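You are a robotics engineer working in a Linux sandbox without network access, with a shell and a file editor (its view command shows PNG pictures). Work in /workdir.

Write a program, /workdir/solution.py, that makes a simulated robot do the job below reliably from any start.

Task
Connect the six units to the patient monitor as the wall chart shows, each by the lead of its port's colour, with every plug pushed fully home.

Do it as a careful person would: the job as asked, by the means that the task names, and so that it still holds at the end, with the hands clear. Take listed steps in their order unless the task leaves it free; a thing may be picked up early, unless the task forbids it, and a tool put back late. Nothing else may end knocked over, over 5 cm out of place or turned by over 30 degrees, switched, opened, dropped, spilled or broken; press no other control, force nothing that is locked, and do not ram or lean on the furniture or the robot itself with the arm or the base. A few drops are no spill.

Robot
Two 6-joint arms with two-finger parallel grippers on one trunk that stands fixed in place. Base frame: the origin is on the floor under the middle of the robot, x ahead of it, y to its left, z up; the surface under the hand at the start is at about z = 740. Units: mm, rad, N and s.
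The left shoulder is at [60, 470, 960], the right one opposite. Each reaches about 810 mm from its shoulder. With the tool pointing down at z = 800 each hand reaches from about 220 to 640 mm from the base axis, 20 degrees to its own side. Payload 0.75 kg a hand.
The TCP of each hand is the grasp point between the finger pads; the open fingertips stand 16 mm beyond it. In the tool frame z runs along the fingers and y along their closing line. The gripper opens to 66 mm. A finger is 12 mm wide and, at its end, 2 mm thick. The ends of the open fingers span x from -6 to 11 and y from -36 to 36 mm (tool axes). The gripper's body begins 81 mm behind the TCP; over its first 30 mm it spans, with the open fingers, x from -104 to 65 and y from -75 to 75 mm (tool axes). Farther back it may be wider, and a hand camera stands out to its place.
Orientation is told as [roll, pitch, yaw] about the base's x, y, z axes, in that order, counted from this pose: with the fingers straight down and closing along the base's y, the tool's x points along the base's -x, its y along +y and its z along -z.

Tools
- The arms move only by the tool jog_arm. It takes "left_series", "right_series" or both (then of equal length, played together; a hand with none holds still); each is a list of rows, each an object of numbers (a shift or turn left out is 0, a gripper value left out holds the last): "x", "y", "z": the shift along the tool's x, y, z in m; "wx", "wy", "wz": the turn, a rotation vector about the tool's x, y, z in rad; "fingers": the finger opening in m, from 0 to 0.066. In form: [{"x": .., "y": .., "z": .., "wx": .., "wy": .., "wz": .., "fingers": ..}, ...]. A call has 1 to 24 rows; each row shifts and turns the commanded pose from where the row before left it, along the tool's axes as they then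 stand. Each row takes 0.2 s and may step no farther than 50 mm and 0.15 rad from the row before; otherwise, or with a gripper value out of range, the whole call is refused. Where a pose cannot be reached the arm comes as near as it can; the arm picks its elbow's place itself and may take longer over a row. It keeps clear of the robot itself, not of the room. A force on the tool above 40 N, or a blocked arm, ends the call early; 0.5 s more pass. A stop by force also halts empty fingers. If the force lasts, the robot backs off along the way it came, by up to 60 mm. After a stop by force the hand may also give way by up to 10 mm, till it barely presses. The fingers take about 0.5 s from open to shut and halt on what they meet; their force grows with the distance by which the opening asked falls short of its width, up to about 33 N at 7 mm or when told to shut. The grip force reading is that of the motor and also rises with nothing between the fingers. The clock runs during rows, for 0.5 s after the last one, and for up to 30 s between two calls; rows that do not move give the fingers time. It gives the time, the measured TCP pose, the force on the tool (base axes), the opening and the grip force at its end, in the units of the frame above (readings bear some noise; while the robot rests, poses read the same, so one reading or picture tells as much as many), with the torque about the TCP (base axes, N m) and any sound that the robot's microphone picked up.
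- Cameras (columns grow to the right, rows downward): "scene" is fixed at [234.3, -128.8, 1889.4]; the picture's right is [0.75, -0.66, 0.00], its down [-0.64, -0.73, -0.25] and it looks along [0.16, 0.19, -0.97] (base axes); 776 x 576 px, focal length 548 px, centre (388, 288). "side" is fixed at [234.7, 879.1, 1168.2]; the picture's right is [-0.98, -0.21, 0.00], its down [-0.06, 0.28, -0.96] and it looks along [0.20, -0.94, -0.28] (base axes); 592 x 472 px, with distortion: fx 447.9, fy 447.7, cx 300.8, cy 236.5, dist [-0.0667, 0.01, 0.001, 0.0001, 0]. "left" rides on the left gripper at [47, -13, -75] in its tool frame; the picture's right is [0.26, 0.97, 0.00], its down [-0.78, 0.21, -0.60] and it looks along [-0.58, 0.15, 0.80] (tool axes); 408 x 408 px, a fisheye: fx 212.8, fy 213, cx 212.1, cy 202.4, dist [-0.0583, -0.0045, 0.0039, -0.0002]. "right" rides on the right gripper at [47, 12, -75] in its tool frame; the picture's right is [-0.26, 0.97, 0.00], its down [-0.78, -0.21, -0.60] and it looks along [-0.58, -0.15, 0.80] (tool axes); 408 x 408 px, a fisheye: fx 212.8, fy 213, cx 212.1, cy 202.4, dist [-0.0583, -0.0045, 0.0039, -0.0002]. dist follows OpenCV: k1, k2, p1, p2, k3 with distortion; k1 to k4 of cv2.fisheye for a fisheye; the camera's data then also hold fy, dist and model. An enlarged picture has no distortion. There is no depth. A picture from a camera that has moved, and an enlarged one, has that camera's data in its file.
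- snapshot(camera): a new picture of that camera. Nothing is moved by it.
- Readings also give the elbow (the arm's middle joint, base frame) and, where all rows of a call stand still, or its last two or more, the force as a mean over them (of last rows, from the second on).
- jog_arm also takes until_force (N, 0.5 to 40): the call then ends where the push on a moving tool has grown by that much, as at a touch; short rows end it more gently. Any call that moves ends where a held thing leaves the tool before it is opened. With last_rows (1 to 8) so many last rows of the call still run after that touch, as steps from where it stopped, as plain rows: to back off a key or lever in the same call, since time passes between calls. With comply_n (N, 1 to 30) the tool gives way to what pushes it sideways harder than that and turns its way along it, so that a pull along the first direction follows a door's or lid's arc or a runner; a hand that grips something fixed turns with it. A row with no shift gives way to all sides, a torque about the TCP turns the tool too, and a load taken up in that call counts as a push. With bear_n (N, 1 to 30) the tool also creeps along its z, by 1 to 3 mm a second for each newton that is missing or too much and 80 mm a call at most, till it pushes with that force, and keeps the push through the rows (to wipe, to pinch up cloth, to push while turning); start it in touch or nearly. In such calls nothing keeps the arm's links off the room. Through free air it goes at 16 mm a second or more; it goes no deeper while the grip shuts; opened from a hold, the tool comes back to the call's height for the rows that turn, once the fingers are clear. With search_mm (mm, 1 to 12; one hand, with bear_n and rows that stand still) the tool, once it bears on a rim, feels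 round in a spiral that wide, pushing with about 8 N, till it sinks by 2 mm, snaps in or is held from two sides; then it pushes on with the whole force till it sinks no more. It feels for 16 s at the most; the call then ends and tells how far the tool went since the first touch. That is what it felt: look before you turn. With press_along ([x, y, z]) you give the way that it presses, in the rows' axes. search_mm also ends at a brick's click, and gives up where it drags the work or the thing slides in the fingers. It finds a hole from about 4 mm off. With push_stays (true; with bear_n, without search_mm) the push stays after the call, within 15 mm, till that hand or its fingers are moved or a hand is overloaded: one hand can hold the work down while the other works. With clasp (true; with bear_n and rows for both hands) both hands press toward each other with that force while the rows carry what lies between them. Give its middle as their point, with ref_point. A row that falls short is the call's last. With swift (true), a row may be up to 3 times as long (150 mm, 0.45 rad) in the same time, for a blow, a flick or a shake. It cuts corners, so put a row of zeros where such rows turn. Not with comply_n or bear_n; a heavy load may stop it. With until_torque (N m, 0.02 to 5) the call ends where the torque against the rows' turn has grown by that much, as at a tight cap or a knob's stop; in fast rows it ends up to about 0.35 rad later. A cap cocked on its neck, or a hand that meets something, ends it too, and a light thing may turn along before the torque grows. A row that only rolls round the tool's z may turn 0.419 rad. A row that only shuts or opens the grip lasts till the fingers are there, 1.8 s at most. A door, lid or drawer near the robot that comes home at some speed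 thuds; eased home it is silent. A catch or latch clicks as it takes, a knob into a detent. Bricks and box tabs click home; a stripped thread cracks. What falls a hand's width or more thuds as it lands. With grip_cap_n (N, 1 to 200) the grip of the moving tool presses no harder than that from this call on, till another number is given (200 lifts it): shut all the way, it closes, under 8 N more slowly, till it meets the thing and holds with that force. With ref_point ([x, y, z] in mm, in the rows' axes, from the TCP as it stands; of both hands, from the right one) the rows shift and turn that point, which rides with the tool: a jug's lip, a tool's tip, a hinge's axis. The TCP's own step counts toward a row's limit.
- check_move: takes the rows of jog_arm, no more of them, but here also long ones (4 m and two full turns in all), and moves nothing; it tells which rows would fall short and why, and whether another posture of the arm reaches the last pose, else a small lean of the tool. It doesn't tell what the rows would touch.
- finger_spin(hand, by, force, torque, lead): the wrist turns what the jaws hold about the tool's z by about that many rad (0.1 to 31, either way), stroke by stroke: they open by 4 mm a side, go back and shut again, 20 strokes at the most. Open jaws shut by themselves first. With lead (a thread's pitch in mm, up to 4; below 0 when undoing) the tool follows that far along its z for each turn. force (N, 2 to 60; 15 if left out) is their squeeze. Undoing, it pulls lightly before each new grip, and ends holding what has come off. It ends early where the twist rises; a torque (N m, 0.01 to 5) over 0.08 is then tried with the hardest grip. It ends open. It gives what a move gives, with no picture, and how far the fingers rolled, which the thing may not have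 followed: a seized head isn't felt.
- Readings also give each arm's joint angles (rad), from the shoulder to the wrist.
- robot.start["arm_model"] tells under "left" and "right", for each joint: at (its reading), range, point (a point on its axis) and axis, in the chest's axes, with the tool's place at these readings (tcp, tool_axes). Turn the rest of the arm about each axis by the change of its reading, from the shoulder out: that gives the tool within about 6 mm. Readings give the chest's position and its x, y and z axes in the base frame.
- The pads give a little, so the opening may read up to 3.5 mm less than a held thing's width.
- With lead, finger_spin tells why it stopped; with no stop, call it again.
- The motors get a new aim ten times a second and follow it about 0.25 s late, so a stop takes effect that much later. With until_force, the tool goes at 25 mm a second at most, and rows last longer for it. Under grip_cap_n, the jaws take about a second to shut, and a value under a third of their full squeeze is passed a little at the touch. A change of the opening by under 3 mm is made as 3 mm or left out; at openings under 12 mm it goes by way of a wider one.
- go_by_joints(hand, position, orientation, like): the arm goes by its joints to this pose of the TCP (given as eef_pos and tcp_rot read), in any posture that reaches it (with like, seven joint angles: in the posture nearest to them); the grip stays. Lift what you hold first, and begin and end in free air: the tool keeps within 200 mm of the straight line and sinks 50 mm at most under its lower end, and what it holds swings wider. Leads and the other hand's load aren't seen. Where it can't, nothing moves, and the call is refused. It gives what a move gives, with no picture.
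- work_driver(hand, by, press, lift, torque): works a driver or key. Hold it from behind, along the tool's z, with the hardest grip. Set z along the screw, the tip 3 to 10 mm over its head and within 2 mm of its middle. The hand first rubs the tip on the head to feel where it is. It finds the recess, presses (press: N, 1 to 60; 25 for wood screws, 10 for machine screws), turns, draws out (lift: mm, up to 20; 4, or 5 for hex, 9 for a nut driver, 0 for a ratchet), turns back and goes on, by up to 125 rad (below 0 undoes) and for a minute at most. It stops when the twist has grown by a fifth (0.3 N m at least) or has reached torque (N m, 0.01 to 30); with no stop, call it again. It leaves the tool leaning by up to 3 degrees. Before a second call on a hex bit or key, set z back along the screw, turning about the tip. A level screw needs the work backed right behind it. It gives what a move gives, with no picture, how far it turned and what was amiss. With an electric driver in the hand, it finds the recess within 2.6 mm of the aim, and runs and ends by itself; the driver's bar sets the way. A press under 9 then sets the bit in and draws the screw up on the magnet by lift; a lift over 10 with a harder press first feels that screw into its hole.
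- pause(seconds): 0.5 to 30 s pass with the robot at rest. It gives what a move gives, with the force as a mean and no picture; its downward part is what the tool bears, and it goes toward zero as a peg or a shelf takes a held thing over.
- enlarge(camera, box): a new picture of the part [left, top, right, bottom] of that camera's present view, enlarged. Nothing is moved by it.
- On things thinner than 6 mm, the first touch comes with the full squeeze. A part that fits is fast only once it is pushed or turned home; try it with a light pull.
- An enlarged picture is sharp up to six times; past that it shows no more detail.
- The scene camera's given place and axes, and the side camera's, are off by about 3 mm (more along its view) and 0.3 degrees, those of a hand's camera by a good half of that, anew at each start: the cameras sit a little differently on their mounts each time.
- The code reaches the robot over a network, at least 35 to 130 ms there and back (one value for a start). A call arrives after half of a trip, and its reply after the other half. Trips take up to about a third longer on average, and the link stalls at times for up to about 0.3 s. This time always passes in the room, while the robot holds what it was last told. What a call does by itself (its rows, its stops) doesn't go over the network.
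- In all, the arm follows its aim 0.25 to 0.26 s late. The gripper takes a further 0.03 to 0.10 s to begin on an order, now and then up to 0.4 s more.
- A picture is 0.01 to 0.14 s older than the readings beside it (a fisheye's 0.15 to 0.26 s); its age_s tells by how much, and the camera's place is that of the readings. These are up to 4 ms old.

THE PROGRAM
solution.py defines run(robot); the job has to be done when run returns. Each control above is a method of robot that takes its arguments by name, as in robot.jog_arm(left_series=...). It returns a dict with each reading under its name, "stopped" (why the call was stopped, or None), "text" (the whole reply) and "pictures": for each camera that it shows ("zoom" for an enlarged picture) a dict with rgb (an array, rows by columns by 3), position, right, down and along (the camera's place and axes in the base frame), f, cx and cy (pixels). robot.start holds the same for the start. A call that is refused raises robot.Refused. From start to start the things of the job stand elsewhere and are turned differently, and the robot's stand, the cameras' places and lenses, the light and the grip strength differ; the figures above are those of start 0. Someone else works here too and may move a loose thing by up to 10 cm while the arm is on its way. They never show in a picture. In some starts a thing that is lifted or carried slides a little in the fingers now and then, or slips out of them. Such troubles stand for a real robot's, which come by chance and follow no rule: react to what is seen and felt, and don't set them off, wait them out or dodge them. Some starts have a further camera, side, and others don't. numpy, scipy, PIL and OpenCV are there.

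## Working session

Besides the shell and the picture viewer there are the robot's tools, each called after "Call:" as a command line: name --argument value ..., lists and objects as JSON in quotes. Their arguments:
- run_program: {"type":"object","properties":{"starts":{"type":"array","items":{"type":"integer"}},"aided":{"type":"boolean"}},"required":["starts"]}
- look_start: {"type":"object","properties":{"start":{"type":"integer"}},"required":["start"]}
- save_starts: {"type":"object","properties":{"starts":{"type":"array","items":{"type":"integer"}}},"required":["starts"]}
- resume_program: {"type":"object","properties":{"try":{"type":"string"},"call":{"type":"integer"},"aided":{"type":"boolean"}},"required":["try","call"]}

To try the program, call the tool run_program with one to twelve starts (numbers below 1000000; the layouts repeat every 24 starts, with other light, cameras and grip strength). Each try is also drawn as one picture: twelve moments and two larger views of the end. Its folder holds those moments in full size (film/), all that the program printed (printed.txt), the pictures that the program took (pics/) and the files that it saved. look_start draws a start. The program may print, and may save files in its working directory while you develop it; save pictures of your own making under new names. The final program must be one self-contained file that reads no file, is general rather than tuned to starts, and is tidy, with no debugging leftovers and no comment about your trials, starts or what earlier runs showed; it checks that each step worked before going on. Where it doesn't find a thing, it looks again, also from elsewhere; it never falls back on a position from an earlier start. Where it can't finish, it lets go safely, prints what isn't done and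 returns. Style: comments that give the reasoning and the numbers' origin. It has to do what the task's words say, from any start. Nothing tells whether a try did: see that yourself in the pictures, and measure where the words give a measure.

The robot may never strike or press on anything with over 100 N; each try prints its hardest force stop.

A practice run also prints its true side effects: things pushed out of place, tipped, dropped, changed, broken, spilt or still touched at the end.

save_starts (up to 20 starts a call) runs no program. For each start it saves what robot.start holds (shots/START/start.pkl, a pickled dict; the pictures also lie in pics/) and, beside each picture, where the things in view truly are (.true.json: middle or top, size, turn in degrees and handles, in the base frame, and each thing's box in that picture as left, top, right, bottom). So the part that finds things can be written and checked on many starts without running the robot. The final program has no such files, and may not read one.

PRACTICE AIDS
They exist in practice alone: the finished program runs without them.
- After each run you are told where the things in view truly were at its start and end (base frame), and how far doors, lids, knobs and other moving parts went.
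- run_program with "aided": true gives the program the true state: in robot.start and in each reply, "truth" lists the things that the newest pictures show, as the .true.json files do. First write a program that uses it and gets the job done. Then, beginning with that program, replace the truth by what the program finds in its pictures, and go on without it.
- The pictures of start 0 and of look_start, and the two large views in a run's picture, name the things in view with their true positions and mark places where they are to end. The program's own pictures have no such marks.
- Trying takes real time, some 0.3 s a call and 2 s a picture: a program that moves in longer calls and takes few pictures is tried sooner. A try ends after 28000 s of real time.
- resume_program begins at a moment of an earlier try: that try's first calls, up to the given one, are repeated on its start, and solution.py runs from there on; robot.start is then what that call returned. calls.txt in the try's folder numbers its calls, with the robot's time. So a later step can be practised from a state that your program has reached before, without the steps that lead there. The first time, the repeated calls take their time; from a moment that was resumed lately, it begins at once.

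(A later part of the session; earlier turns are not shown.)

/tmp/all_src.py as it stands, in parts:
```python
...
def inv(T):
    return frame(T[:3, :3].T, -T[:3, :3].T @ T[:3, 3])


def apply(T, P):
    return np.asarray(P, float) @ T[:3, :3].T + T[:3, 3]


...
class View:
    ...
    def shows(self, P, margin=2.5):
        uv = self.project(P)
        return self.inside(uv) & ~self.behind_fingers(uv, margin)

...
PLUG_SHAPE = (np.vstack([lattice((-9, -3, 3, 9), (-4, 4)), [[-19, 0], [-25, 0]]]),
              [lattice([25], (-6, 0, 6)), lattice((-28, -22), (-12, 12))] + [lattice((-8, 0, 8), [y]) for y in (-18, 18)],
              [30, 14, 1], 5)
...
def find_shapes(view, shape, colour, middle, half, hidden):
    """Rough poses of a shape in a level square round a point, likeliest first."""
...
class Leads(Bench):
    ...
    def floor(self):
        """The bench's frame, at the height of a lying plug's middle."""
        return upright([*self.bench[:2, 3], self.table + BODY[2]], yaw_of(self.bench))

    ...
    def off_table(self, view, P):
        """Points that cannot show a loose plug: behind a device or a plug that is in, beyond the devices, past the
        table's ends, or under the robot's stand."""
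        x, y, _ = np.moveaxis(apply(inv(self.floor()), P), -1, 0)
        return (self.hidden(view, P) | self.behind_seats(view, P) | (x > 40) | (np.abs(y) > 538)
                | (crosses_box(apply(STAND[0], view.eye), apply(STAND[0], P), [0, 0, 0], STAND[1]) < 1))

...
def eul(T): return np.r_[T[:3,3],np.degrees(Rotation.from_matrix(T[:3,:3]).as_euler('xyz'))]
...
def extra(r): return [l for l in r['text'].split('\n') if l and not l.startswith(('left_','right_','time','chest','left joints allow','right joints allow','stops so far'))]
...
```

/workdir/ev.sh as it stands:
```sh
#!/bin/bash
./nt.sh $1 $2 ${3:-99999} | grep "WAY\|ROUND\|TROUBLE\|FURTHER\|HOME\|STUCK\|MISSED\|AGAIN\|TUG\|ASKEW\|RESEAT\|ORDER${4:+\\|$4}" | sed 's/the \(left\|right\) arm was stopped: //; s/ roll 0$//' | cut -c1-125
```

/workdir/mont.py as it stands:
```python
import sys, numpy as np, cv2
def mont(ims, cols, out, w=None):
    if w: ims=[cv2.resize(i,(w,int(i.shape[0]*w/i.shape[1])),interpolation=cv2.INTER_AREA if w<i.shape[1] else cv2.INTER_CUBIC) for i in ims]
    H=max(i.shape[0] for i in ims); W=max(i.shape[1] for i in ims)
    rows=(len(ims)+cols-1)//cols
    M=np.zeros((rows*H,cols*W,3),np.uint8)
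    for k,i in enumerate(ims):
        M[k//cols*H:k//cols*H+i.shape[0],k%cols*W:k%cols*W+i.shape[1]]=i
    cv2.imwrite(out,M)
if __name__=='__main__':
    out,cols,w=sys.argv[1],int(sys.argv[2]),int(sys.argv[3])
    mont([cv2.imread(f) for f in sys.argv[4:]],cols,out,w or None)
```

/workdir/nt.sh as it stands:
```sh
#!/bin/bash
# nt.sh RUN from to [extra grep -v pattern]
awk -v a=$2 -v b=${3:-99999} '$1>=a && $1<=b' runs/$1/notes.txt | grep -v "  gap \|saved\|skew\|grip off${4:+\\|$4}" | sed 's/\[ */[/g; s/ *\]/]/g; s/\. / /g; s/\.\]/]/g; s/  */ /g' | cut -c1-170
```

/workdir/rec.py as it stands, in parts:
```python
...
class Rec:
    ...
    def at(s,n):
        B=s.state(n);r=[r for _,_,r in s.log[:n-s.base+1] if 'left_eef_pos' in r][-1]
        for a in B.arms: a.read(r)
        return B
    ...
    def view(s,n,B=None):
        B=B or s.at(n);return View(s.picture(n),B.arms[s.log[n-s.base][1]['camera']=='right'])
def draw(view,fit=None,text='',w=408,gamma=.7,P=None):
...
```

```bash
cd /workdir && cat > t88.py <<'E'
from rec import *
for run,n in (('053_start249',576),('053_start273',575)):
    R=Rec(run)
    for k in (n-1,n,n+1):
        m,kw,r=R.log[k]
        print(k,m,len(kw.get('left_series',[])),r.get('left_joint angles'),r.get('left_eef_pos'),extra(r) if m=='jog_arm' else '')
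    print(R.at(n-1).arms[0].q,R.at(n-1).arms[1].q)
E
OMP_NUM_THREADS=1 python3 t88.py; cat > t89.py <<'E'
from rec import *
R=Rec('053_start249');ims=[]
for n in range(561,632):
    if R.log[n][0]=='snapshot':
        B=R.at(n);v=R.view(n);P=np.array([[211,204,747.]]);print(n,v.arm.hand,v.eye.round(),v.shows(P),B.off_table(v,P),apply(inv(B.floor()),P).round())
        ims.append(draw(v,None,str(n),380,P=P))
mont(ims[:8],4,'v/a.png')
E
OMP_NUM_THREADS=1 python3 t89.py
```

```text
575 enlarge 0 None None 
576 jog_arm 18 [0.792, 0.304, 0.0, 2.129, 0.457, 0.986, 2.225] [218.3, 205.1, 819.5] ["left hand out of reach, approached as far as the arm can: row 15 (row 15: the arm would meet the robot's body; short by 6.0 mm and 0.035 rad)"]
577 go_by_joints 0 [0.792, 0.304, 0.0, 2.129, 0.459, 0.99, 2.225] [217.7, 205.4, 819.6] 
[-0.59  0.11  1.7  -0.21  1.28 -0.94] [ 0.   -0.45  1.75  0.    1.5   0.  ]
574 enlarge 0 None None 
575 jog_arm 17 [0.789, 0.311, 0.0, 2.131, 0.456, 0.99, 2.253] [217.6, 207.2, 817.8] ["left hand out of reach, approached as far as the arm can: row 14 (row 14: the arm would meet the robot's body; short by 4.0 mm and 0.035 rad)"]
576 go_by_joints 0 [0.789, 0.311, 0.0, 2.131, 0.456, 0.99, 2.253] [217.6, 207.2, 817.7] 
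[-0.63  0.07  1.78 -0.07  1.25 -1.14] [-0.01 -0.44  1.74  0.    1.5  -0.01]
567 left [ 233.  224. 1051.] [ True] [False] [[-263.  292.   -0.]]
574 left [ 336.  206. 1063.] [ True] [False] [[-263.  292.   -0.]]
591 left [ 259.  276. 1081.] [ True] [False] [[-263.  292.   -0.]]
597 left [ 322.  241. 1050.] [ True] [False] [[-263.  292.   -0.]]
604 left [ 289.  228. 1059.] [ True] [False] [[-263.  292.   -0.]]
611 left [ 307.  363. 1080.] [False] [False] [[-263.  292.   -0.]]
615 left [ 308.   69. 1083.] [False] [False] [[-263.  292.   -0.]]
623 right [ 399. -153. 1055.] [False] [False] [[-263.  292.   -0.]]
630 right [ 382. -297. 1105.] [False] [False] [[-263.  292.   -0.]]
```

View /workdir/v/a.png

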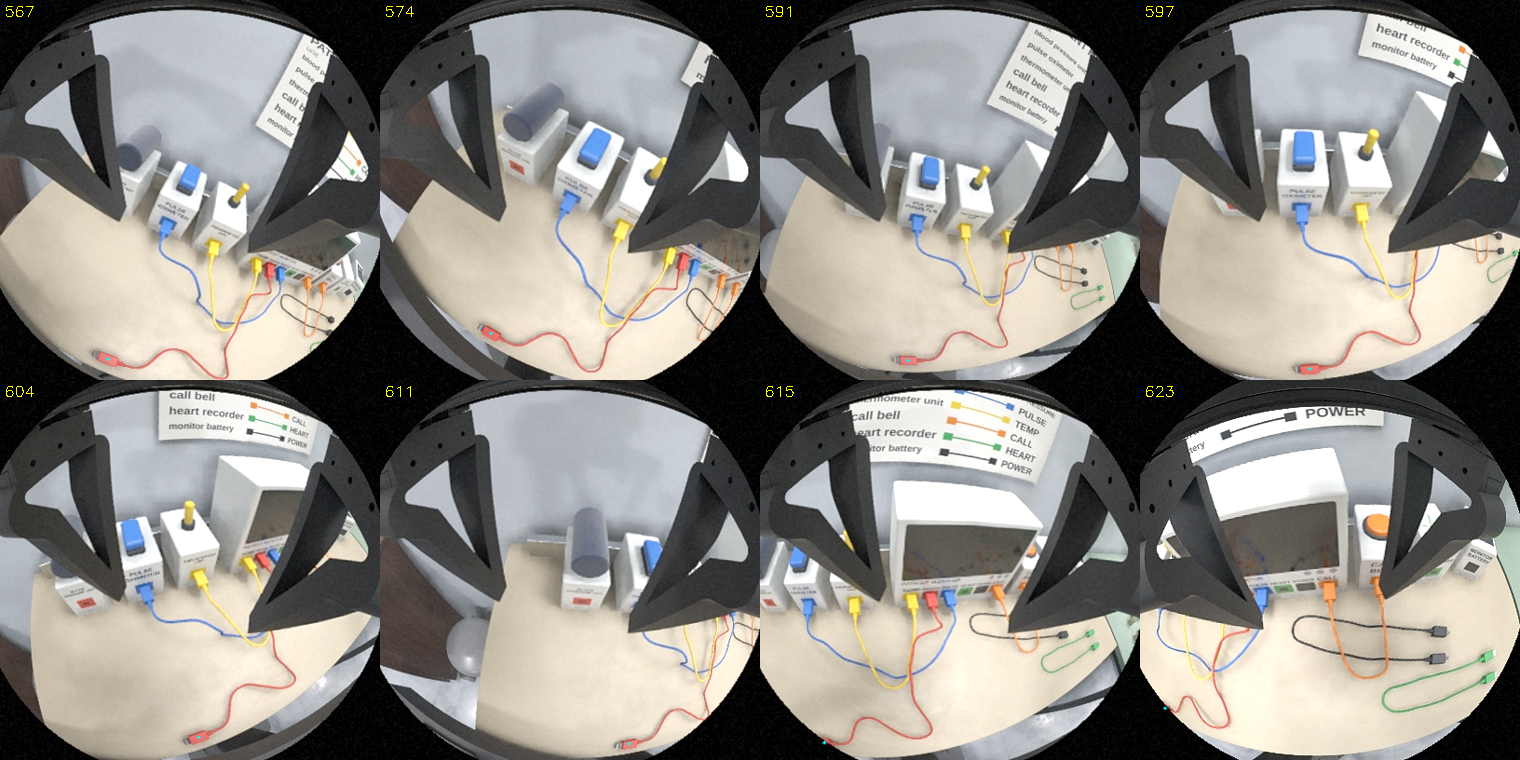

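```bash
cd /workdir && sed -n '/^PLUG_SHAPE/,$p' src/m2_vision.py; sed -n 1,/'def free'/p src/m5_scene.py; sed -n '/def calibrate/,$p' src/m5_scene.py
```

```text
PLUG_SHAPE = (np.vstack([lattice((-9, -3, 3, 9), (-4, 4)), [[-19, 0], [-25, 0]]]),
              [lattice([25], (-6, 0, 6)), lattice((-28, -22), (-12, 12))] + [lattice((-8, 0, 8), [y]) for y in (-18, 18)],
              [30, 14, 1], 5)
CABLE_SHAPE = lattice(np.r_[-12:13:4], [0]), [lattice((-9, 0, 9), [y]) for y in (-7.5, 7.5)], [12, 6, 1], 40


def find_shapes(view, shape, colour, middle, half, hidden):
    """Rough poses of a shape in a level square round a point, likeliest first."""
    inner, bare, room, count = shape
    cells = np.arange(-half, half, 1.5)
    P = middle + np.stack(np.meshgrid(cells, cells, [0], indexing='ij'), -1).reshape(len(cells), -1, 3)
    uv = view.project(P)
    rgb, seen = view.sample(uv, view.rgb), view.inside(uv)
    seen[seen] = ~view.behind_fingers(uv[seen], 1) & ~hidden(view, P[seen])
    if colour == 'black':
        # Colourless, and less than half as bright as the brightest surface within 45 mm (the table); a plug's glossy
        # top, two thirds.
        table = cv2.dilate(cv2.erode(rgb.max(-1), np.ones((11, 11))), np.ones((71, 71))) + 5
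        shade = rgb.max(-1) / table * (1 if shape is PLUG_SHAPE else 1.45)
        mask = ramp(shade, .75, .5) * ramp(np.ptp(rgb, axis=-1) / table, .16, .1)
    else:
        mask = likeness(rgb, colour)
    # Shadows, edges and the floor are dark as well, so a black plug must be seen to have the table all round it.
    filled, covered = (cv2.blur(np.float32(np.where(seen, mask, unseen)), (3, 3)) for unseen in (0, colour == 'black'))
    headings, scores = np.radians(np.r_[0:360:10]), []
    for heading in headings:
        def mean(image, zone):
            steps = np.round(zone @ turn([0, 0, heading])[:2, :2].T / 1.5).astype(int)
            return sum(np.roll(image, -step, (0, 1)) for step in steps) / len(zone)
        around = [mean(covered, zone) for zone in bare]
        scores.append(mean(filled, inner) - np.mean(around, 0) - .3 * np.max(around, 0) * (colour == 'black'))
    best, guesses = np.max(scores, 0) * (np.abs(P - middle).max(-1) < half - 15), []
    while best.max() > .5 and len(guesses) < count:
        i, j = np.unravel_index(best.argmax(), best.shape)
        guesses.append(upright(P[i, j], headings[np.argmax([score[i, j] for score in scores])]))
        best[(np.abs(apply(inv(guesses[-1]), P)) < room).all(-1)] = 0
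    return guesses


def match_plug(view, model, poses, shifts, tolerance):
    """Tries a plug's whole silhouette in each pose with each shift; gives the best poses first.

    An edge counts within tolerance mm. How well each place shows one is tabled for 16 directions beforehand.
    """
    middle, score = poses[0][:3, 3], model(view.eye)[0][1]
    gap = max(2., tolerance * view.f[0] / norm(view.eye - middle))
    count = int(2 * (norm(shifts).max() + 30) / tolerance)
    grid = view.project(middle) + gap / 2 * np.stack(np.meshgrid(*[np.arange(-count, count + 1)] * 2), -1)
    smooth, angles = cv2.GaussianBlur(view.rgb, None, gap / 4), np.arange(16) * np.pi / 8
    table = np.array([score(view.sample(grid - step, smooth), view.sample(grid + step, smooth))
                      for step in gap * np.c_[np.cos(angles), np.sin(angles)]], np.float32)
    centres = np.float32((view.project(middle + shifts) - grid[0, 0]) * 2 / gap + .5)
    scales = np.float32(norm(view.eye - middle) / norm(view.eye - middle - shifts))
    ranked = []
    for T in poses:
        outline = model(apply(inv(T), view.eye))[0][0][::2]
        uv, ahead, out = (view.project(apply(T, outline[:, :3] + d)) for d in (0, outline[:, 3:6], outline[:, 6:]))
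        normal = (ahead - uv)[:, ::-1] * [1, -1]
        normal *= np.sign((normal * (out - uv)).sum(1))[:, None]
        cells = centres[:, None] + scales[:, None, None] * np.float32((uv - view.project(middle)) * 2 / gap)
        u, v = np.clip(cells, 0, 2 * count).astype(int).transpose(2, 0, 1)
        direction = np.round(np.arctan2(normal[:, 1], normal[:, 0]) * 8 / np.pi).astype(int)
        scores = (table[direction, v, u] - .3) @ norm(normal)  # long edges count more, missing ones against
        ranked.append((scores.max(), shifted(T, shifts[scores.argmax()])))
    return [T for _, T in sorted(ranked, key=lambda pair: -pair[0])]


def is_flat(plug):
    return abs(plug[2, 2]) > .99


def fit_loose(view, colour, guess, hidden):
    """A loose plug near a guess. Most lie flat, but a twisted cable rolls its plug, and may hold it in the air."""
    doubt = spread(2.5, 2.5, 1.5, .05, .05, .1)
    fit = Fit(view, guess, doubt, plug_model(colour), hidden)
    if fit.share > .93 and is_flat(fit.pose):
        return fit
    poses = [frame(Rotation.from_euler('xyz', angles + [0, 0, yaw_of(guess)]).as_matrix(), guess[:3, 3])
             for angles in np.radians(lattice(range(-75, 91, 15), range(-20, 21, 10), range(-21, 22, 7)))]
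    sight = view.eye - guess[:3, 3]
    shifts = lattice(np.r_[-9:10:1.5], np.r_[-9:10:1.5], (-4, 5, 14)) @ [*view.pose[:3, :2].T, sight / sight[2]]
    poses = match_plug(view, plug_model(colour, grazing=-1), poses, shifts, 1.3)
    fits = [Fit(view, T, spread(1.5, 1.5, 3, .1, .1, .06), plug_model(colour), hidden)
            for T in poses[:6] + list(filter(is_flat, poses[6:]))[:2]]
    # A cable that passes its tip can make a plug look the other way round.
    fits += [fit, Fit(view, fit.pose @ upright([0, 0, 0], np.pi), doubt, plug_model(colour), hidden)]
    for fit in fits:  # a cable's edges can pass for a plug's, but it does not fill them
        inside = apply(fit.pose, lattice(np.r_[-10:11:4], (-6, -2, 2, 6), (-4, 0, 4)))
        seen = ~view.behind_fingers(view.project(inside), 0) & ~hidden(view, inside)
        fit.share *= ramp(((view.cover(inside, colour, .8) > .2) & seen).sum() / max(1, seen.sum()), .4, .7)
    return max(fits, key=lambda fit: fit.share + .07 * is_flat(fit.pose))  # its mirror image has much the same outline


def fit_held(view, colour, held):
    """A held plug: it may have slid along the pads, and the cable's pull pitches it between them."""
    T, pads = view.tool @ held, view.tool[:3, 1]
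    poses = [frame(turn(angle * pads) @ T[:3, :3], T[:3, 3]) for angle in np.radians(np.r_[-60:61:2])]
    shifts = lattice(np.r_[-12:13:1.5], (-.5, 0, .5), np.r_[-9:9.1:.5]) @ [T[:3, 0], pads, np.cross(T[:3, 0], pads)]
    fits = [Fit(view, T, spread(1.5, .5, .7, .025, .035, .01), plug_model(colour, True), held=True)
            for T in match_plug(view, plug_model(colour, True, -1), poses, shifts, .5)[:3]]
    return max(fits, key=lambda fit: fit.hits)


def fit_seated(view, colour, seat):
    """A plug in its port, anywhere between home and nearly out."""
    shifts = lattice(np.r_[2:-TIP[colour]:-.5], (-.7, 0, .7), [0]) @ seat[:3, :3].T
    poses = [rolled(seat, angle) for angle in np.radians(np.r_[-90:90:10] if colour in ROUND else [0])]
    return Fit(view, match_plug(view, plug_model(colour, True, -1), poses, shifts, 1.)[0],
               spread(1.5, .5, .1, .05, .005, .01), plug_model(colour, True))
from m4_room import *

# ---------------------------------------------------------------- the bench
STAND = box(np.eye(4), [-400, -610, 0], [182, 610, 834], 8)  # the slab that carries the arms
OPEN = 66.
UNIT_PLACES = np.r_[-130:140:3.], np.r_[-620:-140:3., 140:620:3.]  # where units are looked for, beside the monitor
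MONITOR = [0, -121, -40], [112, 121, 172]  # its corners, from the middle of its ports
DEPTH, HALF_WIDTH = 110., 34.  # of a unit
TOP = {'red': 116, 'blue': 92, 'yellow': 116, 'orange': 88, 'green': 66, 'black': 66}  # over the port, with cuff or button
PARK = np.array([0., -.45, 1.75, 0., 1.5, 0.])               # drawn back, clear of the bench and of the other arm


def label(name):
    return name if name == 'monitor' else name + ' unit'


def sight_pose(arm, eye, target, towards, roll):
    """The tool pose that puts the camera at eye and the target in the direction towards (tool axes)."""
    line = unit(target - eye)
    level = unit(np.cross([0, 0, 1], line))
    R = turn(roll * line) @ Rotation.align_vectors([line, level], [unit(towards), [0, 1, 0]], [1e4, 1])[0].as_matrix()
    return frame(R, eye - R @ arm.mount[:3, 3])


def cables_before(view, device):
    """The colours that cross the upper part of a unit's face. Black cannot be told from its lettering."""
    P = apply(device, lattice([0], np.r_[-40:41], np.r_[18:61]).reshape(81, -1, 3))
    return {colour for colour in HUE if view.area(P, colour) > 15}


def is_port(view, colour, plate):
    """The side of a plug can pass for a plate; a true one has a plug before it, or shows all its edges and its hole."""
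    if view.cover(apply(plate, lattice((-24, -19, -14), (-5, 0, 5), [0])), colour, .75).mean() > .4:
        return True
    filled = view.cover(apply(plate, lattice([0], (-1, 0, 1), (-1, 0, 1))), colour).mean() > .7 and colour != 'black'
    return not filled and Fit(view, plate, spread(1, 1, .5, .003, .003, .02), device_model(colour)).share > .85


class Bench:
    """What is known of the monitor and the units, and moves that keep clear of them."""

    def __init__(self, robot):
        self.arms = [Arm(robot, hand) for hand in SHOULDER]
        self.calibration = Calibration(self.arms)
        self.devices = self.calibration.devices
        self.rng = np.random.default_rng(1)
        self.colours = []    # of the units, once they have been looked for
        self.busy = None     # the arm that is out over the bench
        self.home = set()    # (colour, device) of the plugs that are in
        self.draped = set()  # the leads whose loops lie on a unit
        self.backed = None   # the monitor's pose once it stands against the rail

    @property
    def table(self):
        return self.calibration.table

    @property
    def bench(self):
        """The frame along which rail and wall run."""
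        return self.devices['monitor'] if self.backed is None else self.backed

    def port(self, colour, name):
        return along(self.devices[name], 0, ROW[colour] if name == 'monitor' else 0)

    def seats(self, colour=None):
        """Poses of the plugs that are in."""
        return [along(self.port(*key), -BODY[0]) for key in sorted(self.home) if colour in (None, key[0])]

    def obstacles(self, margin):
        boxes = [STAND, box(np.eye(4), [-100, -900, 0], [1200, 900, self.table - 4], margin)]
        if 'monitor' not in self.devices:
            return boxes + [box(np.eye(4), [440, -900, 0], [1200, 900, 960], margin)]
        boxes += [box(self.devices['monitor'], *MONITOR, margin), box(self.bench, [130, -900, -40], [400, 900, 900], 0)]
        boxes += [box(T, *corners, min(margin, 12)) for T in self.seats()
                  for corners in ((-BODY, BODY), ([-BODY[0] - RELIEF, -4, -4], [0, 4, 4]))]
        if self.colours:
            return boxes + [box(self.devices[c], [0, -35, -40], [112, 35, TOP[c]], margin) for c in self.colours]
        return boxes + [box(self.bench, [-50, -700, -40], [200, 700, 112], margin)]

    def hidden(self, view, P):
        """Whether a device stands between the camera and the points."""
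        covered = np.zeros(P.shape[:-1], bool)
        for name, T in self.devices.items():
            centre, half = ([57, 0, 65], [55, 120, 105]) if name == 'monitor' else ([57, 0, 10], [55, 34, 50])
            covered |= crosses_box(apply(inv(T), view.eye), apply(inv(T), P), centre, half) < 1
        return covered

    def behind_seats(self, view, P):
        covered = np.zeros(P.shape[:-1], bool)
        for T in self.seats():
            covered |= crosses_box(apply(inv(T), view.eye), apply(inv(T), P), [0, 0, 0], BODY + 2) < 1
        return covered

    def free(self, arm, margin, ends=(), opening=None, held=None, leeway=0.):
    def calibrate(self, arm, wanted=7):
        """Sights the monitor from the postures that tell most about the arm's errors."""
        count = 0
        for aside in np.resize([0, 110, -110, 200, -200], 2 * wanted):
            if count < 2:
                target = apply(self.devices['monitor'], [0, 0, 50]) if self.devices else np.array([520., aside, 820])
                options = self.viewpoints(arm, target, [170, -120, 960], [260, 120, 1060], 20, 70)
                q = min(options, key=lambda q: norm(q - arm.q) - 3 * np.sign(q[4]))
            else:
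                monitor = self.devices['monitor']
                target = apply(monitor, [0, 0, 55])
                options = self.viewpoints(arm, target, target + [-330, -230, 30], target + [-170, 230, 220], 80, 50, 1.)
                precision = np.linalg.inv(spread(.7, .7, .7, .003, .003, .003))
                q = max(options, key=lambda q: np.linalg.slogdet(
                    np.eye(6) + precision @ self.calibration.doubt('monitor', arm, q))[1] - .1 * norm(q - arm.q))
            self.travel(arm, q, 45)
            view = arm.view(target, 170 if count == 0 else 135)
            guess = find_row(view, self.table + PORT_HEIGHT)
            if guess is None:
                note('no row')  # DEV
                continue
            view.balance(apply(guess, lattice([0], np.r_[-100:101:4], np.r_[18:42:4])), 1 / (count + 1))
            fit = Fit(view, guess, spread(8, 4, 4, .07, .07, .07), device_model('monitor'))
            note(arm.hand, q, fit.hits, '%.2f' % fit.share, eul(fit.pose))  # DEV
            if fit.share > .7 and fit.hits > 200:
                self.calibration.add('monitor', fit)
                note('     ', np.degrees(arm.offsets), eul(self.devices['monitor']), self.table)  # DEV
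                count += 1
                if count == wanted:
                    return
        if count < 4:
            raise Trouble('the monitor was not found')

    def face(self, target, low, high):
        """Turns a camera on a target, by the nearest free posture that has it in a box relative to the target. What
        lies close before a shoulder can only be seen more steeply."""
        for nearer, count, arm in itertools.product((1, .7, .4), (30, 200), self.arms_for(target)):
            options = self.viewpoints(arm, target, *target + np.multiply([low, high], [nearer, 1, 1]), count, 30)
            if len(options):
                self.travel(arm, min(options, key=lambda q: norm(q - arm.q) - 3 * np.sign(q[4])), opening=OPEN)
                return arm
        raise Trouble('the cameras find no place to look from')

    def find_units(self, side):
        """Looks along one side of the monitor, further views following only while a unit is missing. A shadow can pass
        for the black plate, so that has to show in a second, nearer view too."""
        def fit_plate(view, colour, guess):
            fit = Fit(view, guess, spread(3, 3, 1, .004, .004, .2), device_model(colour))
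            note(colour, fit.hits, '%.2f' % fit.share, eul(inv(monitor) @ fit.pose))  # DEV
            return fit if fit.share > .7 and fit.hits > 55 else None

        monitor = self.devices['monitor']
        for y, x in ((240, -250), (370, -250), (170, -170), (300, -170), (450, -220), (540, -250), (280, -300)):
            if sum((T[1, 3] - monitor[1, 3]) * side > 100 for T in self.devices.values()) == 3:
                return
            target = apply(monitor, [-15, side * y, 0])
            view = self.face(target, [x - 30, -60, 150], [x + 30, 60, 200]).view(target, 125)
            for colour in sorted(set(COLOURS) - set(self.devices), reverse=True):
                guess = find_plate(view, monitor, colour, *UNIT_PLACES, self.port(colour, 'monitor'))
                if guess is None or any(abs((T - guess)[:3, 3] @ monitor[:3, 1]) < 50 for T in self.devices.values()):
                    continue
                fit = fit_plate(view, colour, guess)
                if fit and colour == 'black':
                    target = apply(monitor, np.minimum(apply(inv(monitor), guess[:3, 3]), [0, np.inf, 0]))
                    arm = self.face(target, [-200, -40, 110], [-150, 40, 200])
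                    fit = fit_plate(arm.view(guess[:3, 3], 70), colour, fit.pose)
                if fit:
                    self.calibration.add(colour, fit)
                    self.draped |= cables_before(view, fit.pose)

    def guesses(self, view, colour, name, reach):
        """Rough poses of a device within reach of where it was. A lead can swing a unit round, and its plug then shows
        best which way it faces."""
        def near_other(view, P):
            return norm((P - other[:3, 3])[..., :2]) < 40

        port, guesses = self.port(colour, name), []
        other = self.devices.get(colour, np.eye(4)) if name == 'monitor' else self.port(colour, 'monitor')
        for yaw in (0, .6, -.6, 1.1, -1.1) if reach > 60 and name != 'monitor' else [0]:
            found = find_plate(view, port @ upright([0, 0, 0], yaw), colour, np.r_[-reach:reach:3.], np.r_[-reach:reach:1.5], other)
            guesses += [] if found is None else [found @ inv(port) @ self.devices[name]]
        if name == 'monitor':
            row = find_row(view, self.table + PORT_HEIGHT)
            turned = [nudge(T, np.r_[yaw * ROW[colour], 0, 0, 0, 0, yaw]) for T in guesses for yaw in (.2, -.2, .4, -.4)]
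            return [self.devices[name]] + guesses + [row] * (row is not None) + turned * (reach > 60)
        if (colour, name) in self.home:
            for hint in find_shapes(view, PLUG_SHAPE, colour, port[:3, 3], reach + 40, near_other)[:2]:
                plug = fit_loose(view, colour, hint, near_other).pose
                if abs((plug - port)[2, 3]) < 10:
                    guesses.append(along(upright(view.on_level(view.project(plug[:3, 3]), port[2, 3]), yaw_of(plug)), BODY[0]))
        return guesses

    def sight(self, view, colour, name, reach, hidden):
        """Whether the view shows a device within reach of where it was; if so, the device is placed anew."""
        before, yaws = self.devices[name], (.01, .06, .2) if name == 'monitor' else (.08, .3)
        for guess, yaw in itertools.product(self.guesses(view, colour, name, reach), yaws):
            self.devices[name] = guess  # with the plugs that hide part of it
            fit = Fit(view, guess, spread(4, 2.5, 1, .003, .003, yaw), device_model(name), hidden)
            note('port', name, fit.hits, '%.2f' % fit.share, eul(inv(before) @ fit.pose))  # DEV
            if fit.hits > 40 and fit.share > .62 and ((name, name) not in self.home or is_port(view, colour, fit.pose)):
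                self.devices[name] = level(fit.pose)
                return True
        self.devices[name] = before
        return False

    def find_device(self, colour, name, aside=0):
        """Looks for a device where it was, then more widely and from elsewhere."""
        target = self.port(colour, name)[:3, 3]
        for reach, back, side in ((45, 150, aside), (120, 230, 0), (150, 220, 120), (150, 220, -120)):
            view = self.face(target, [-back - 40, side - 35, 150], [-back, side + 35, 200]).view(target, reach + 20)
            if self.sight(view, colour, name, reach, self.behind_seats):
                return view
        raise Trouble(f'the {colour} port of the {label(name)} was not found')

    def skew(self, name):
        return wrap(yaw_of(self.devices[name]) - yaw_of(self.bench))

    def slack(self, name):
        """How far a device stands before the rail; all are equally deep. A unit may bear on it by one corner."""
        corners = lattice([DEPTH], np.array([-1, 1]) * (MONITOR[1][1] if name == 'monitor' else HALF_WIDTH), [0])
        gaps = DEPTH - apply(inv(self.bench) @ self.devices[name], corners)[:, 0]
        return gaps.max() if name == 'monitor' else gaps.min()

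    def fingertips_before(self, line, opening):
        """Brings a hand's fingertips before a device's face, ready to push along a line."""
        options = []
        for (rank, arm), tilt in itertools.product(enumerate(self.arms_for(line[:3, 3])), np.radians([45, 55, 35])):
            nose = frame((turn([0, -tilt, 0]) @ DOWN).T, [0, 0, 15.5])  # between the fingertips' front corners
            for q in arm.postures(along(line, -30) @ inv(nose)):
                path = arm.follow(q, [along(line, -8) @ inv(nose)])
                if path and self.free(arm, 3, opening=opening)(np.array(path)).all():
                    cost = norm(q - arm.q) + 25 * max(0, .4 - abs(q[4])) + 8 * abs(tilt - np.pi / 4) + 4 * rank
                    options.append((cost + 20 * (not arm.follow(q, [along(line, 45) @ inv(nose)])), arm, nose, q))
        if not options:
            raise Trouble('a device that stands off the rail cannot be reached')
        _, arm, nose, q = min(options, key=lambda option: option[0])
        self.travel(arm, q, opening=opening)
        push = Push(arm, nose, line)
        push.line_up((16, 9, 2))
        return push

    def back_up_monitor(self):
        """Slides the monitor against the rail: pushed at an outer port it turns away at 14 N, and a plug takes up to
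        25. Its ends are pushed by turns; each push brings the other end forward by a third as much."""
        ahead = np.median([yaw_of(T) for T in self.devices.values()])
        side = 1 if yaw_of(self.devices['monitor']) > ahead else -1
        for count in range(7):
            line = along(self.devices['monitor'], 0, 72 * side, 20)  # above the plugs
            push, force = self.fingertips_before(line, 18), 11
            while force < 21 and norm(push.arm.force) < 30 and push.tip[0] < 35:
                made = push.step(2, force)
                force += 3 if made < 1.5 else -1.5 * (made > 5)  # at speed it would strike the rail
            made = max(0, push.tip[0])
            note('backed monitor', push.tip.round(1))  # DEV
            push.withdraw(40)
            if made > 2:  # it turns about a point some 135 mm from the push
                self.devices['monitor'] = along(line @ upright([made, 0, 0], -side * made / 135), 0, -72 * side, -20)
                self.find_device('blue', 'monitor')
            if count and made < 6:
                return
            side = -side

    def back_up(self, colour):
        """Slides a unit straight back until the rail holds it: it gives way to 2 N."""
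        height = 13 * ((colour, colour) in self.home)  # just above its plug
        push = self.fingertips_before(raised(self.devices[colour], height), 30)
        while push.tip[0] < 130 and (push.step(8, 3) > 3 or push.step(2.5, 7) > 1.2):
            pass
        self.devices[colour] = along(push.line, max(0, push.tip[0] - 1), 0, -height)
        note('backed', colour, push.tip, 'slack %.0f' % self.slack(colour))  # DEV
        push.withdraw(40)

    def settle(self, colour, name):
        """Finds a device anew, and backs it up if a lead has drawn it off the rail."""
        self.find_device(colour, name)
        if name == 'monitor' and self.slack(name) > 15:
            self.back_up_monitor()
        elif name != 'monitor' and self.slack(name) > (25 if (colour, name) in self.home else 8):
            self.back_up(name)
```

```bash
cd /workdir && cat > t89.py <<'E'
from rec import *
R=Rec('053_start249');ims=[]
for n in (567,574,591,597,604):
        B=R.at(n);v=R.view(n)
        middle = apply(B.floor(), [-190, apply(inv(B.floor()), v.eye)[1], 0])
        print(n,[eul(T)[[0,1,5]].round().tolist() for T in find_shapes(v,PLUG_SHAPE[:3]+(12,),'red',middle,300,B.off_table)])
for n in (592,593,598,599,600):
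    ims.append(draw(R.view(n),None,str(n),300,P=np.array([[211,204,747.]])))
mont(ims,5,'v/a.png')
E
OMP_NUM_THREADS=1 python3 t89.py
```

```text
567 [[215.0, 206.0, 100.0], [506.0, -14.0, 20.0], [464.0, 7.0, 110.0], [222.0, 173.0, -80.0], [285.0, 34.0, -160.0], [252.0, 152.0, -10.0], [266.0, 74.0, -120.0], [284.0, 100.0, 60.0]]
574 [[209.0, 203.0, 110.0], [495.0, -11.0, 20.0], [227.0, 163.0, -60.0], [273.0, 26.0, -160.0], [252.0, 152.0, -10.0], [252.0, 40.0, -100.0], [281.0, 122.0, -60.0], [276.0, 89.0, 50.0], [449.0, 10.0, 120.0]]
591 [[211.0, 204.0, 100.0], [215.0, 171.0, -80.0], [253.0, 152.0, -10.0], [266.0, 23.0, -160.0]]
597 [[209.0, 205.0, 100.0], [227.0, 160.0, -60.0], [271.0, 25.0, -160.0], [251.0, 153.0, -10.0], [253.0, 39.0, -100.0], [280.0, 123.0, -60.0], [404.0, 36.0, 0.0]]
604 [[209.0, 202.0, 110.0], [270.0, 25.0, -160.0], [227.0, 162.0, -60.0], [257.0, 36.0, -90.0], [251.0, 153.0, -10.0], [297.0, 40.0, 40.0]]
```

View /workdir/v/a.png

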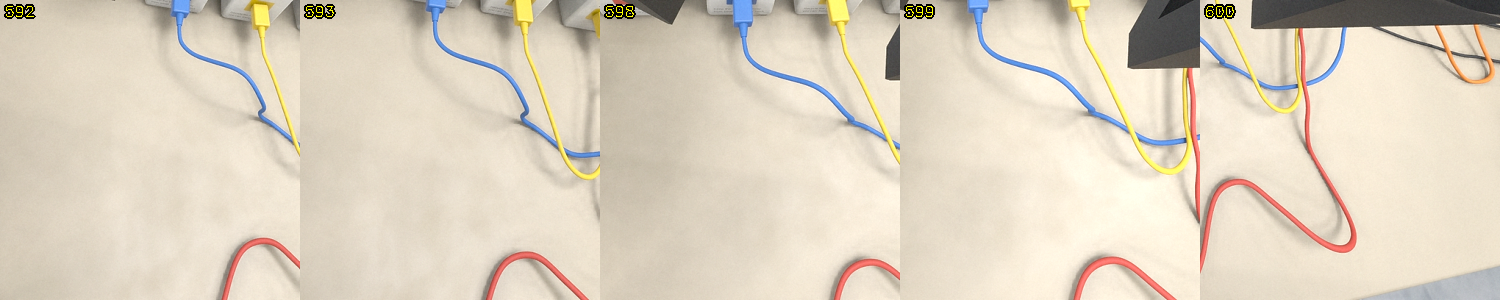

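```bash
cd /workdir && ./ev.sh 053_start242 0; ./ev.sh 053_start270 0;  ./ev.sh 053_start246 0
```

```text
91 ROUND yellow aloft [333 -112 738 -4 6 127] right [20 0 0 6] [399 -153 -81]
245 ORDER ('yellow', 'orange', 'blue', 'red', 'black', 'green')
252 WAY yellow monitor [397 -153 751 -5 12 -78] right [45 0 0 1] 
282 HOME yellow monitor [31.6 0.1 -1.1]
291 WAY yellow yellow [341 66 757 -69 28 82] left [45 0 90 1] 
319 HOME yellow yellow [31.6 -2.7 -1.6]
330 ROUND orange orange [384 -35 746 -1 -1 -102] right [0 0 0 6] [360 -69 -102] pivot
374 HOME orange orange [32.6 1.5 -2.7]
384 ROUND orange monitor [466 -127 743 1 5 42] right [30 0 -20 6] [437 -132 42] pivot
394 ASKEW [464 -130 746 0 0 20]
412 WAY orange monitor [468 -123 746 1 2 43] right [45 0 0 1] 
445 STUCK orange monitor [33.5 -0.6 -3]
460 AGAIN ora/mon home
471 WAY blue monitor [346 378 746 3 -1 95] left [45 0 0 1] 
504 HOME blue monitor [10.3 -0.8 -0.1]
512 WAY blue blue [328 286 744 6 -1 90] left [45 0 0 1] 
536 HOME blue blue [11 0.9 -0.7]
544 ROUND red monitor [257 239 747 -1 1 95] left [0 0 12 6] [286 244 95] pivot
559 RESEAT
583 HOME red monitor [10.2 0.7 -0.4]
591 ROUND red red [218 224 747 1 1 103] left [0 0 20 6] [288 267 83] pivot
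624 HOME red red [10.5 -0.6 -0.2]
634 WAY black monitor [487 -348 748 -1 2 -58] right [45 0 0 1] 
657 HOME black monitor [12.2 0 -0.7]
665 WAY black black [444 -370 747 -2 2 -56] right [25 0 0 1] 
691 HOME black black [12.1 1.5 -3.9]
699 WAY green monitor [393 -436 747 -1 1 -103] right [45 0 0 1] 
726 STUCK green monitor [11.9 0.3 -0]
740 AGAIN gre/mon home
764 TROUBLE no loose green plug was found
798 TROUBLE no loose green plug was found
814 TUG green [205 -310 746 0 0 -150] [254 -270 746 0 0 -160] right [0 0 -12 2] [445 -320 746 0 0 -160]
850 ROUND green green [340 -397 744 91 8 -111] right [20 1 -90 6] [380 -269 -91] 
883 ROUND green green [366 -329 744 88 17 -80] right [20 1 -90 6] [336 -152 -80] 
886 ROUND green green [365 -325 747 -90 11 -80] right [20 1 90 6] [336 -148 -80] 
918 WAY green green [326 -170 745 50 4 -102] right [25 0 -5 1] 
921 WAY green green [327 -171 748 -14 -1 -103] right [25 0 0 1] 
952 HOME green green [16.5 -0.3 -0.5]
74 ROUND green off [357 -372 747 -3 0 -115] right [20 1 0 6] [267 -369 -75]
104 ROUND orange aloft [444 155 747 -2 1 -81] left [0 0 20 6] [345 136 88]
247 ORDER ('orange', 'yellow', 'black', 'green', 'blue', 'red')
253 WAY orange monitor [352 138 744 71 1 96] left [45 0 -90 1] 
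257 WAY orange monitor [352 134 753 69 1 95] left [45 0 -90 1] 
287 HOME orange monitor [31.8 0.2 0.3]
296 ROUND orange orange [296 -69 747 4 -1 -111] right [-25 0 0 6] [386 -72 -91] pivot
299 ROUND orange orange [296 -68 749 10 7 -109] right [30 0 12 6] [386 -72 -89] pivot
339 STUCK orange orange [33.1 7 -2.9]
360 AGAIN ora/ora home
377 ROUND yellow yellow [232 51 746 2 -1 127] left [0 0 20 6] [295 138 87] pivot
417 HOME yellow yellow [31.8 1 -1.1]
425 WAY yellow monitor [418 197 747 -1 -0 -42] left [45 0 0 1] 
455 HOME yellow monitor [36.5 -0.1 -2.8]
465 WAY black monitor [378 -234 749 -2 2 -73] right [45 0 0 1] 
489 STUCK black monitor [10.3 1.6 -6] roll 15
509 AGAIN bla/mon stuck
530 AGAIN bla/mon home
540 WAY black black [325 -223 748 -1 1 -71] right [45 0 0 1] 
562 HOME black black [12 -0.4 -0.9]
577 ROUND green monitor [445 -378 747 5 6 -127] right [45 1 0 6] [395 134 -107] 
615 ROUND green monitor [395 134 746 7 -1 180] left [0 0 0 6] [395 134 -100] pivot
618 ROUND green monitor [394 130 750 -11 1 179] left [0 0 0 6] [394 130 -101] pivot
632 RESEAT
655 HOME green monitor [13.3 0.3 0.1]
679 TUG green [382 -216 744 3 14 -146] [419 -180 748 0 0 60] right [0 1 -12 2] [423 -80 748 0 0 60]
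711 ROUND green green [340 -132 746 -5 12 -171] right [20 0 0 6] [341 -102 29] pivot
748 HOME green green [15.3 0.6 -0.4]
758 WAY blue monitor [394 434 747 2 -2 90] left [45 0 0 1] 
782 HOME blue monitor [10.3 0.7 -0.2]
790 WAY blue blue [348 405 746 -1 0 73] left [25 0 0 1] 
816 HOME blue blue [10.6 0.9 -0.3]
824 WAY red monitor [399 570 747 -0 1 63] left [45 0 0 1] 
848 HOME red monitor [10 0.5 0.4]
856 WAY red red [360 541 747 -1 -1 82] left [45 0 0 1] 
881 HOME red red [10.6 0.5 -0.7]
931 AGAIN bla/bla stuck
74 ROUND green off [357 -373 747 -2 -0 -115] right [20 1 0 6] [267 -370 -75]
103 ROUND orange aloft [397 145 747 -3 0 -81] left [20 0 0 6] [334 -104 -92]
228 ORDER ('orange', 'yellow', 'black', 'green', 'blue', 'red')
234 WAY orange monitor [377 167 747 0 3 63] left [45 0 0 1] 
262 HOME orange monitor [35.1 0 -1.5]
271 WAY orange orange [343 -107 747 0 1 -77] right [25 0 0 1] 
303 HOME orange orange [37.2 -0.9 -1.6]
315 ROUND yellow yellow [234 53 748 -6 2 122] left [0 0 28 6] [266 172 102] pivot
359 HOME yellow yellow [34.2 1 -2.8]
367 WAY yellow monitor [403 185 753 -3 -2 -56] left [45 0 0 1] 
394 HOME yellow monitor [33.5 0.4 -1.4]
404 WAY black monitor [376 -231 748 -1 2 -63] right [45 0 0 1] 
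427 HOME black monitor [12.1 0.3 -1] roll 15
435 WAY black black [326 -228 749 -2 2 -67] right [45 0 0 1] 
458 HOME black black [11.7 -0.6 -0.8]
471 ROUND green monitor [380 -369 747 0 -2 -103] right [20 0 0 6] [301 -95 -63] 
502 WAY green monitor [365 -175 747 -3 -1 -74] left [45 0 0 1] 
530 HOME green monitor [14 0.4 -0.1]
549 ROUND green green [412 -206 748 -1 -2 -93] right [0 0 12 6] [324 -173 -93] pivot
582 HOME green green [15.2 0.4 0.1]
592 ROUND blue monitor [410 447 745 94 3 86] left [20 0 -90 6] [412 507 86] 
623 ROUND blue monitor [437 505 747 3 -2 83] left [0 0 -12 6] [437 505 63] pivot
638 RESEAT
657 MISSED blue monitor [1.4 -0.7 -0.3]
676 HOME blue monitor [10.5 0.7 0.1]
693 WAY blue blue [359 302 746 -1 2 68] left [25 0 0 1] 
716 HOME blue blue [10.2 1 -0.2]
724 WAY red monitor [398 569 747 1 0 58] left [45 0 0 1] 
748 HOME red monitor [10.2 0.4 0]
756 WAY red red [359 540 747 3 0 82] left [45 0 0 1] 
782 HOME red red [10.5 0.5 -0.5]
```

```bash
cd /workdir && OMP_NUM_THREADS=1 python3 mo.py 1.3 2 "053_start242:[(692,699,-300),(741,764,-250),(799,814,-250),(830,850,-250)]" "053_start270:[(563,577,-300),(660,679,-200)]"; ./nt.sh 053_start270 885 946 "push\|port "
```

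```text
888 CHECK red red 94 0.82 [-0 -0.2 -0 0.4 -0.1 -0.2] 1.00
890 CHECK blue blue 128 0.82 [-0.2 -0.3 -0 0 -0 0.4] 1.00
892 CHECK yellow yellow 145 0.92 [-0 0 -0 -8.9 -0.1 -0.1] 1.00
894 CHECK yellow monitor 148 0.94 [-0.8 0.1 -0.1 -8 -0.1 -0.2] 1.00
896 CHECK red monitor 103 0.91 [-0.3 0.3 -0 0 -0.1 -0.3] 1.00
898 CHECK blue monitor 101 0.88 [-0.2 0.3 -0 0.7 -0.1 -0.6] 1.00
900 CHECK green monitor 103 0.89 [-0.5 1.2 -0 1.3 0.2 -1.3] 1.00
902 CHECK black monitor 73 0.64 [-1 -0.3 -0.1 -23.2 0.2 0.3] 1.00
904 CHECK orange monitor 142 0.93 [-0.2 -0 -0 -77.7 -0.2 0.2] 1.00
906 CHECK orange orange 130 0.84 [-0.3 0.3 0 12.6 0 -0.4] 1.00
909 CHECK green green 114 0.73 [0.1 0.2 -0 0 0.2 0.4] 1.00
911 CHECK black black 118 0.77 [-1.5 -0.2 0.1 10 -0.2 0.6] 1.00
913 CHECK black black 107 0.68 [-1.5 -0.1 -0 7 -0.1 0.2] 1.00
918 shut 16.8 of 18.0 5.0
926 SQUARED -17.7
931 AGAIN bla/bla stuck
936 CHECK black black 82 0.71 [-0.1 0.2 0 4.1 0 0.4] 1.00
```

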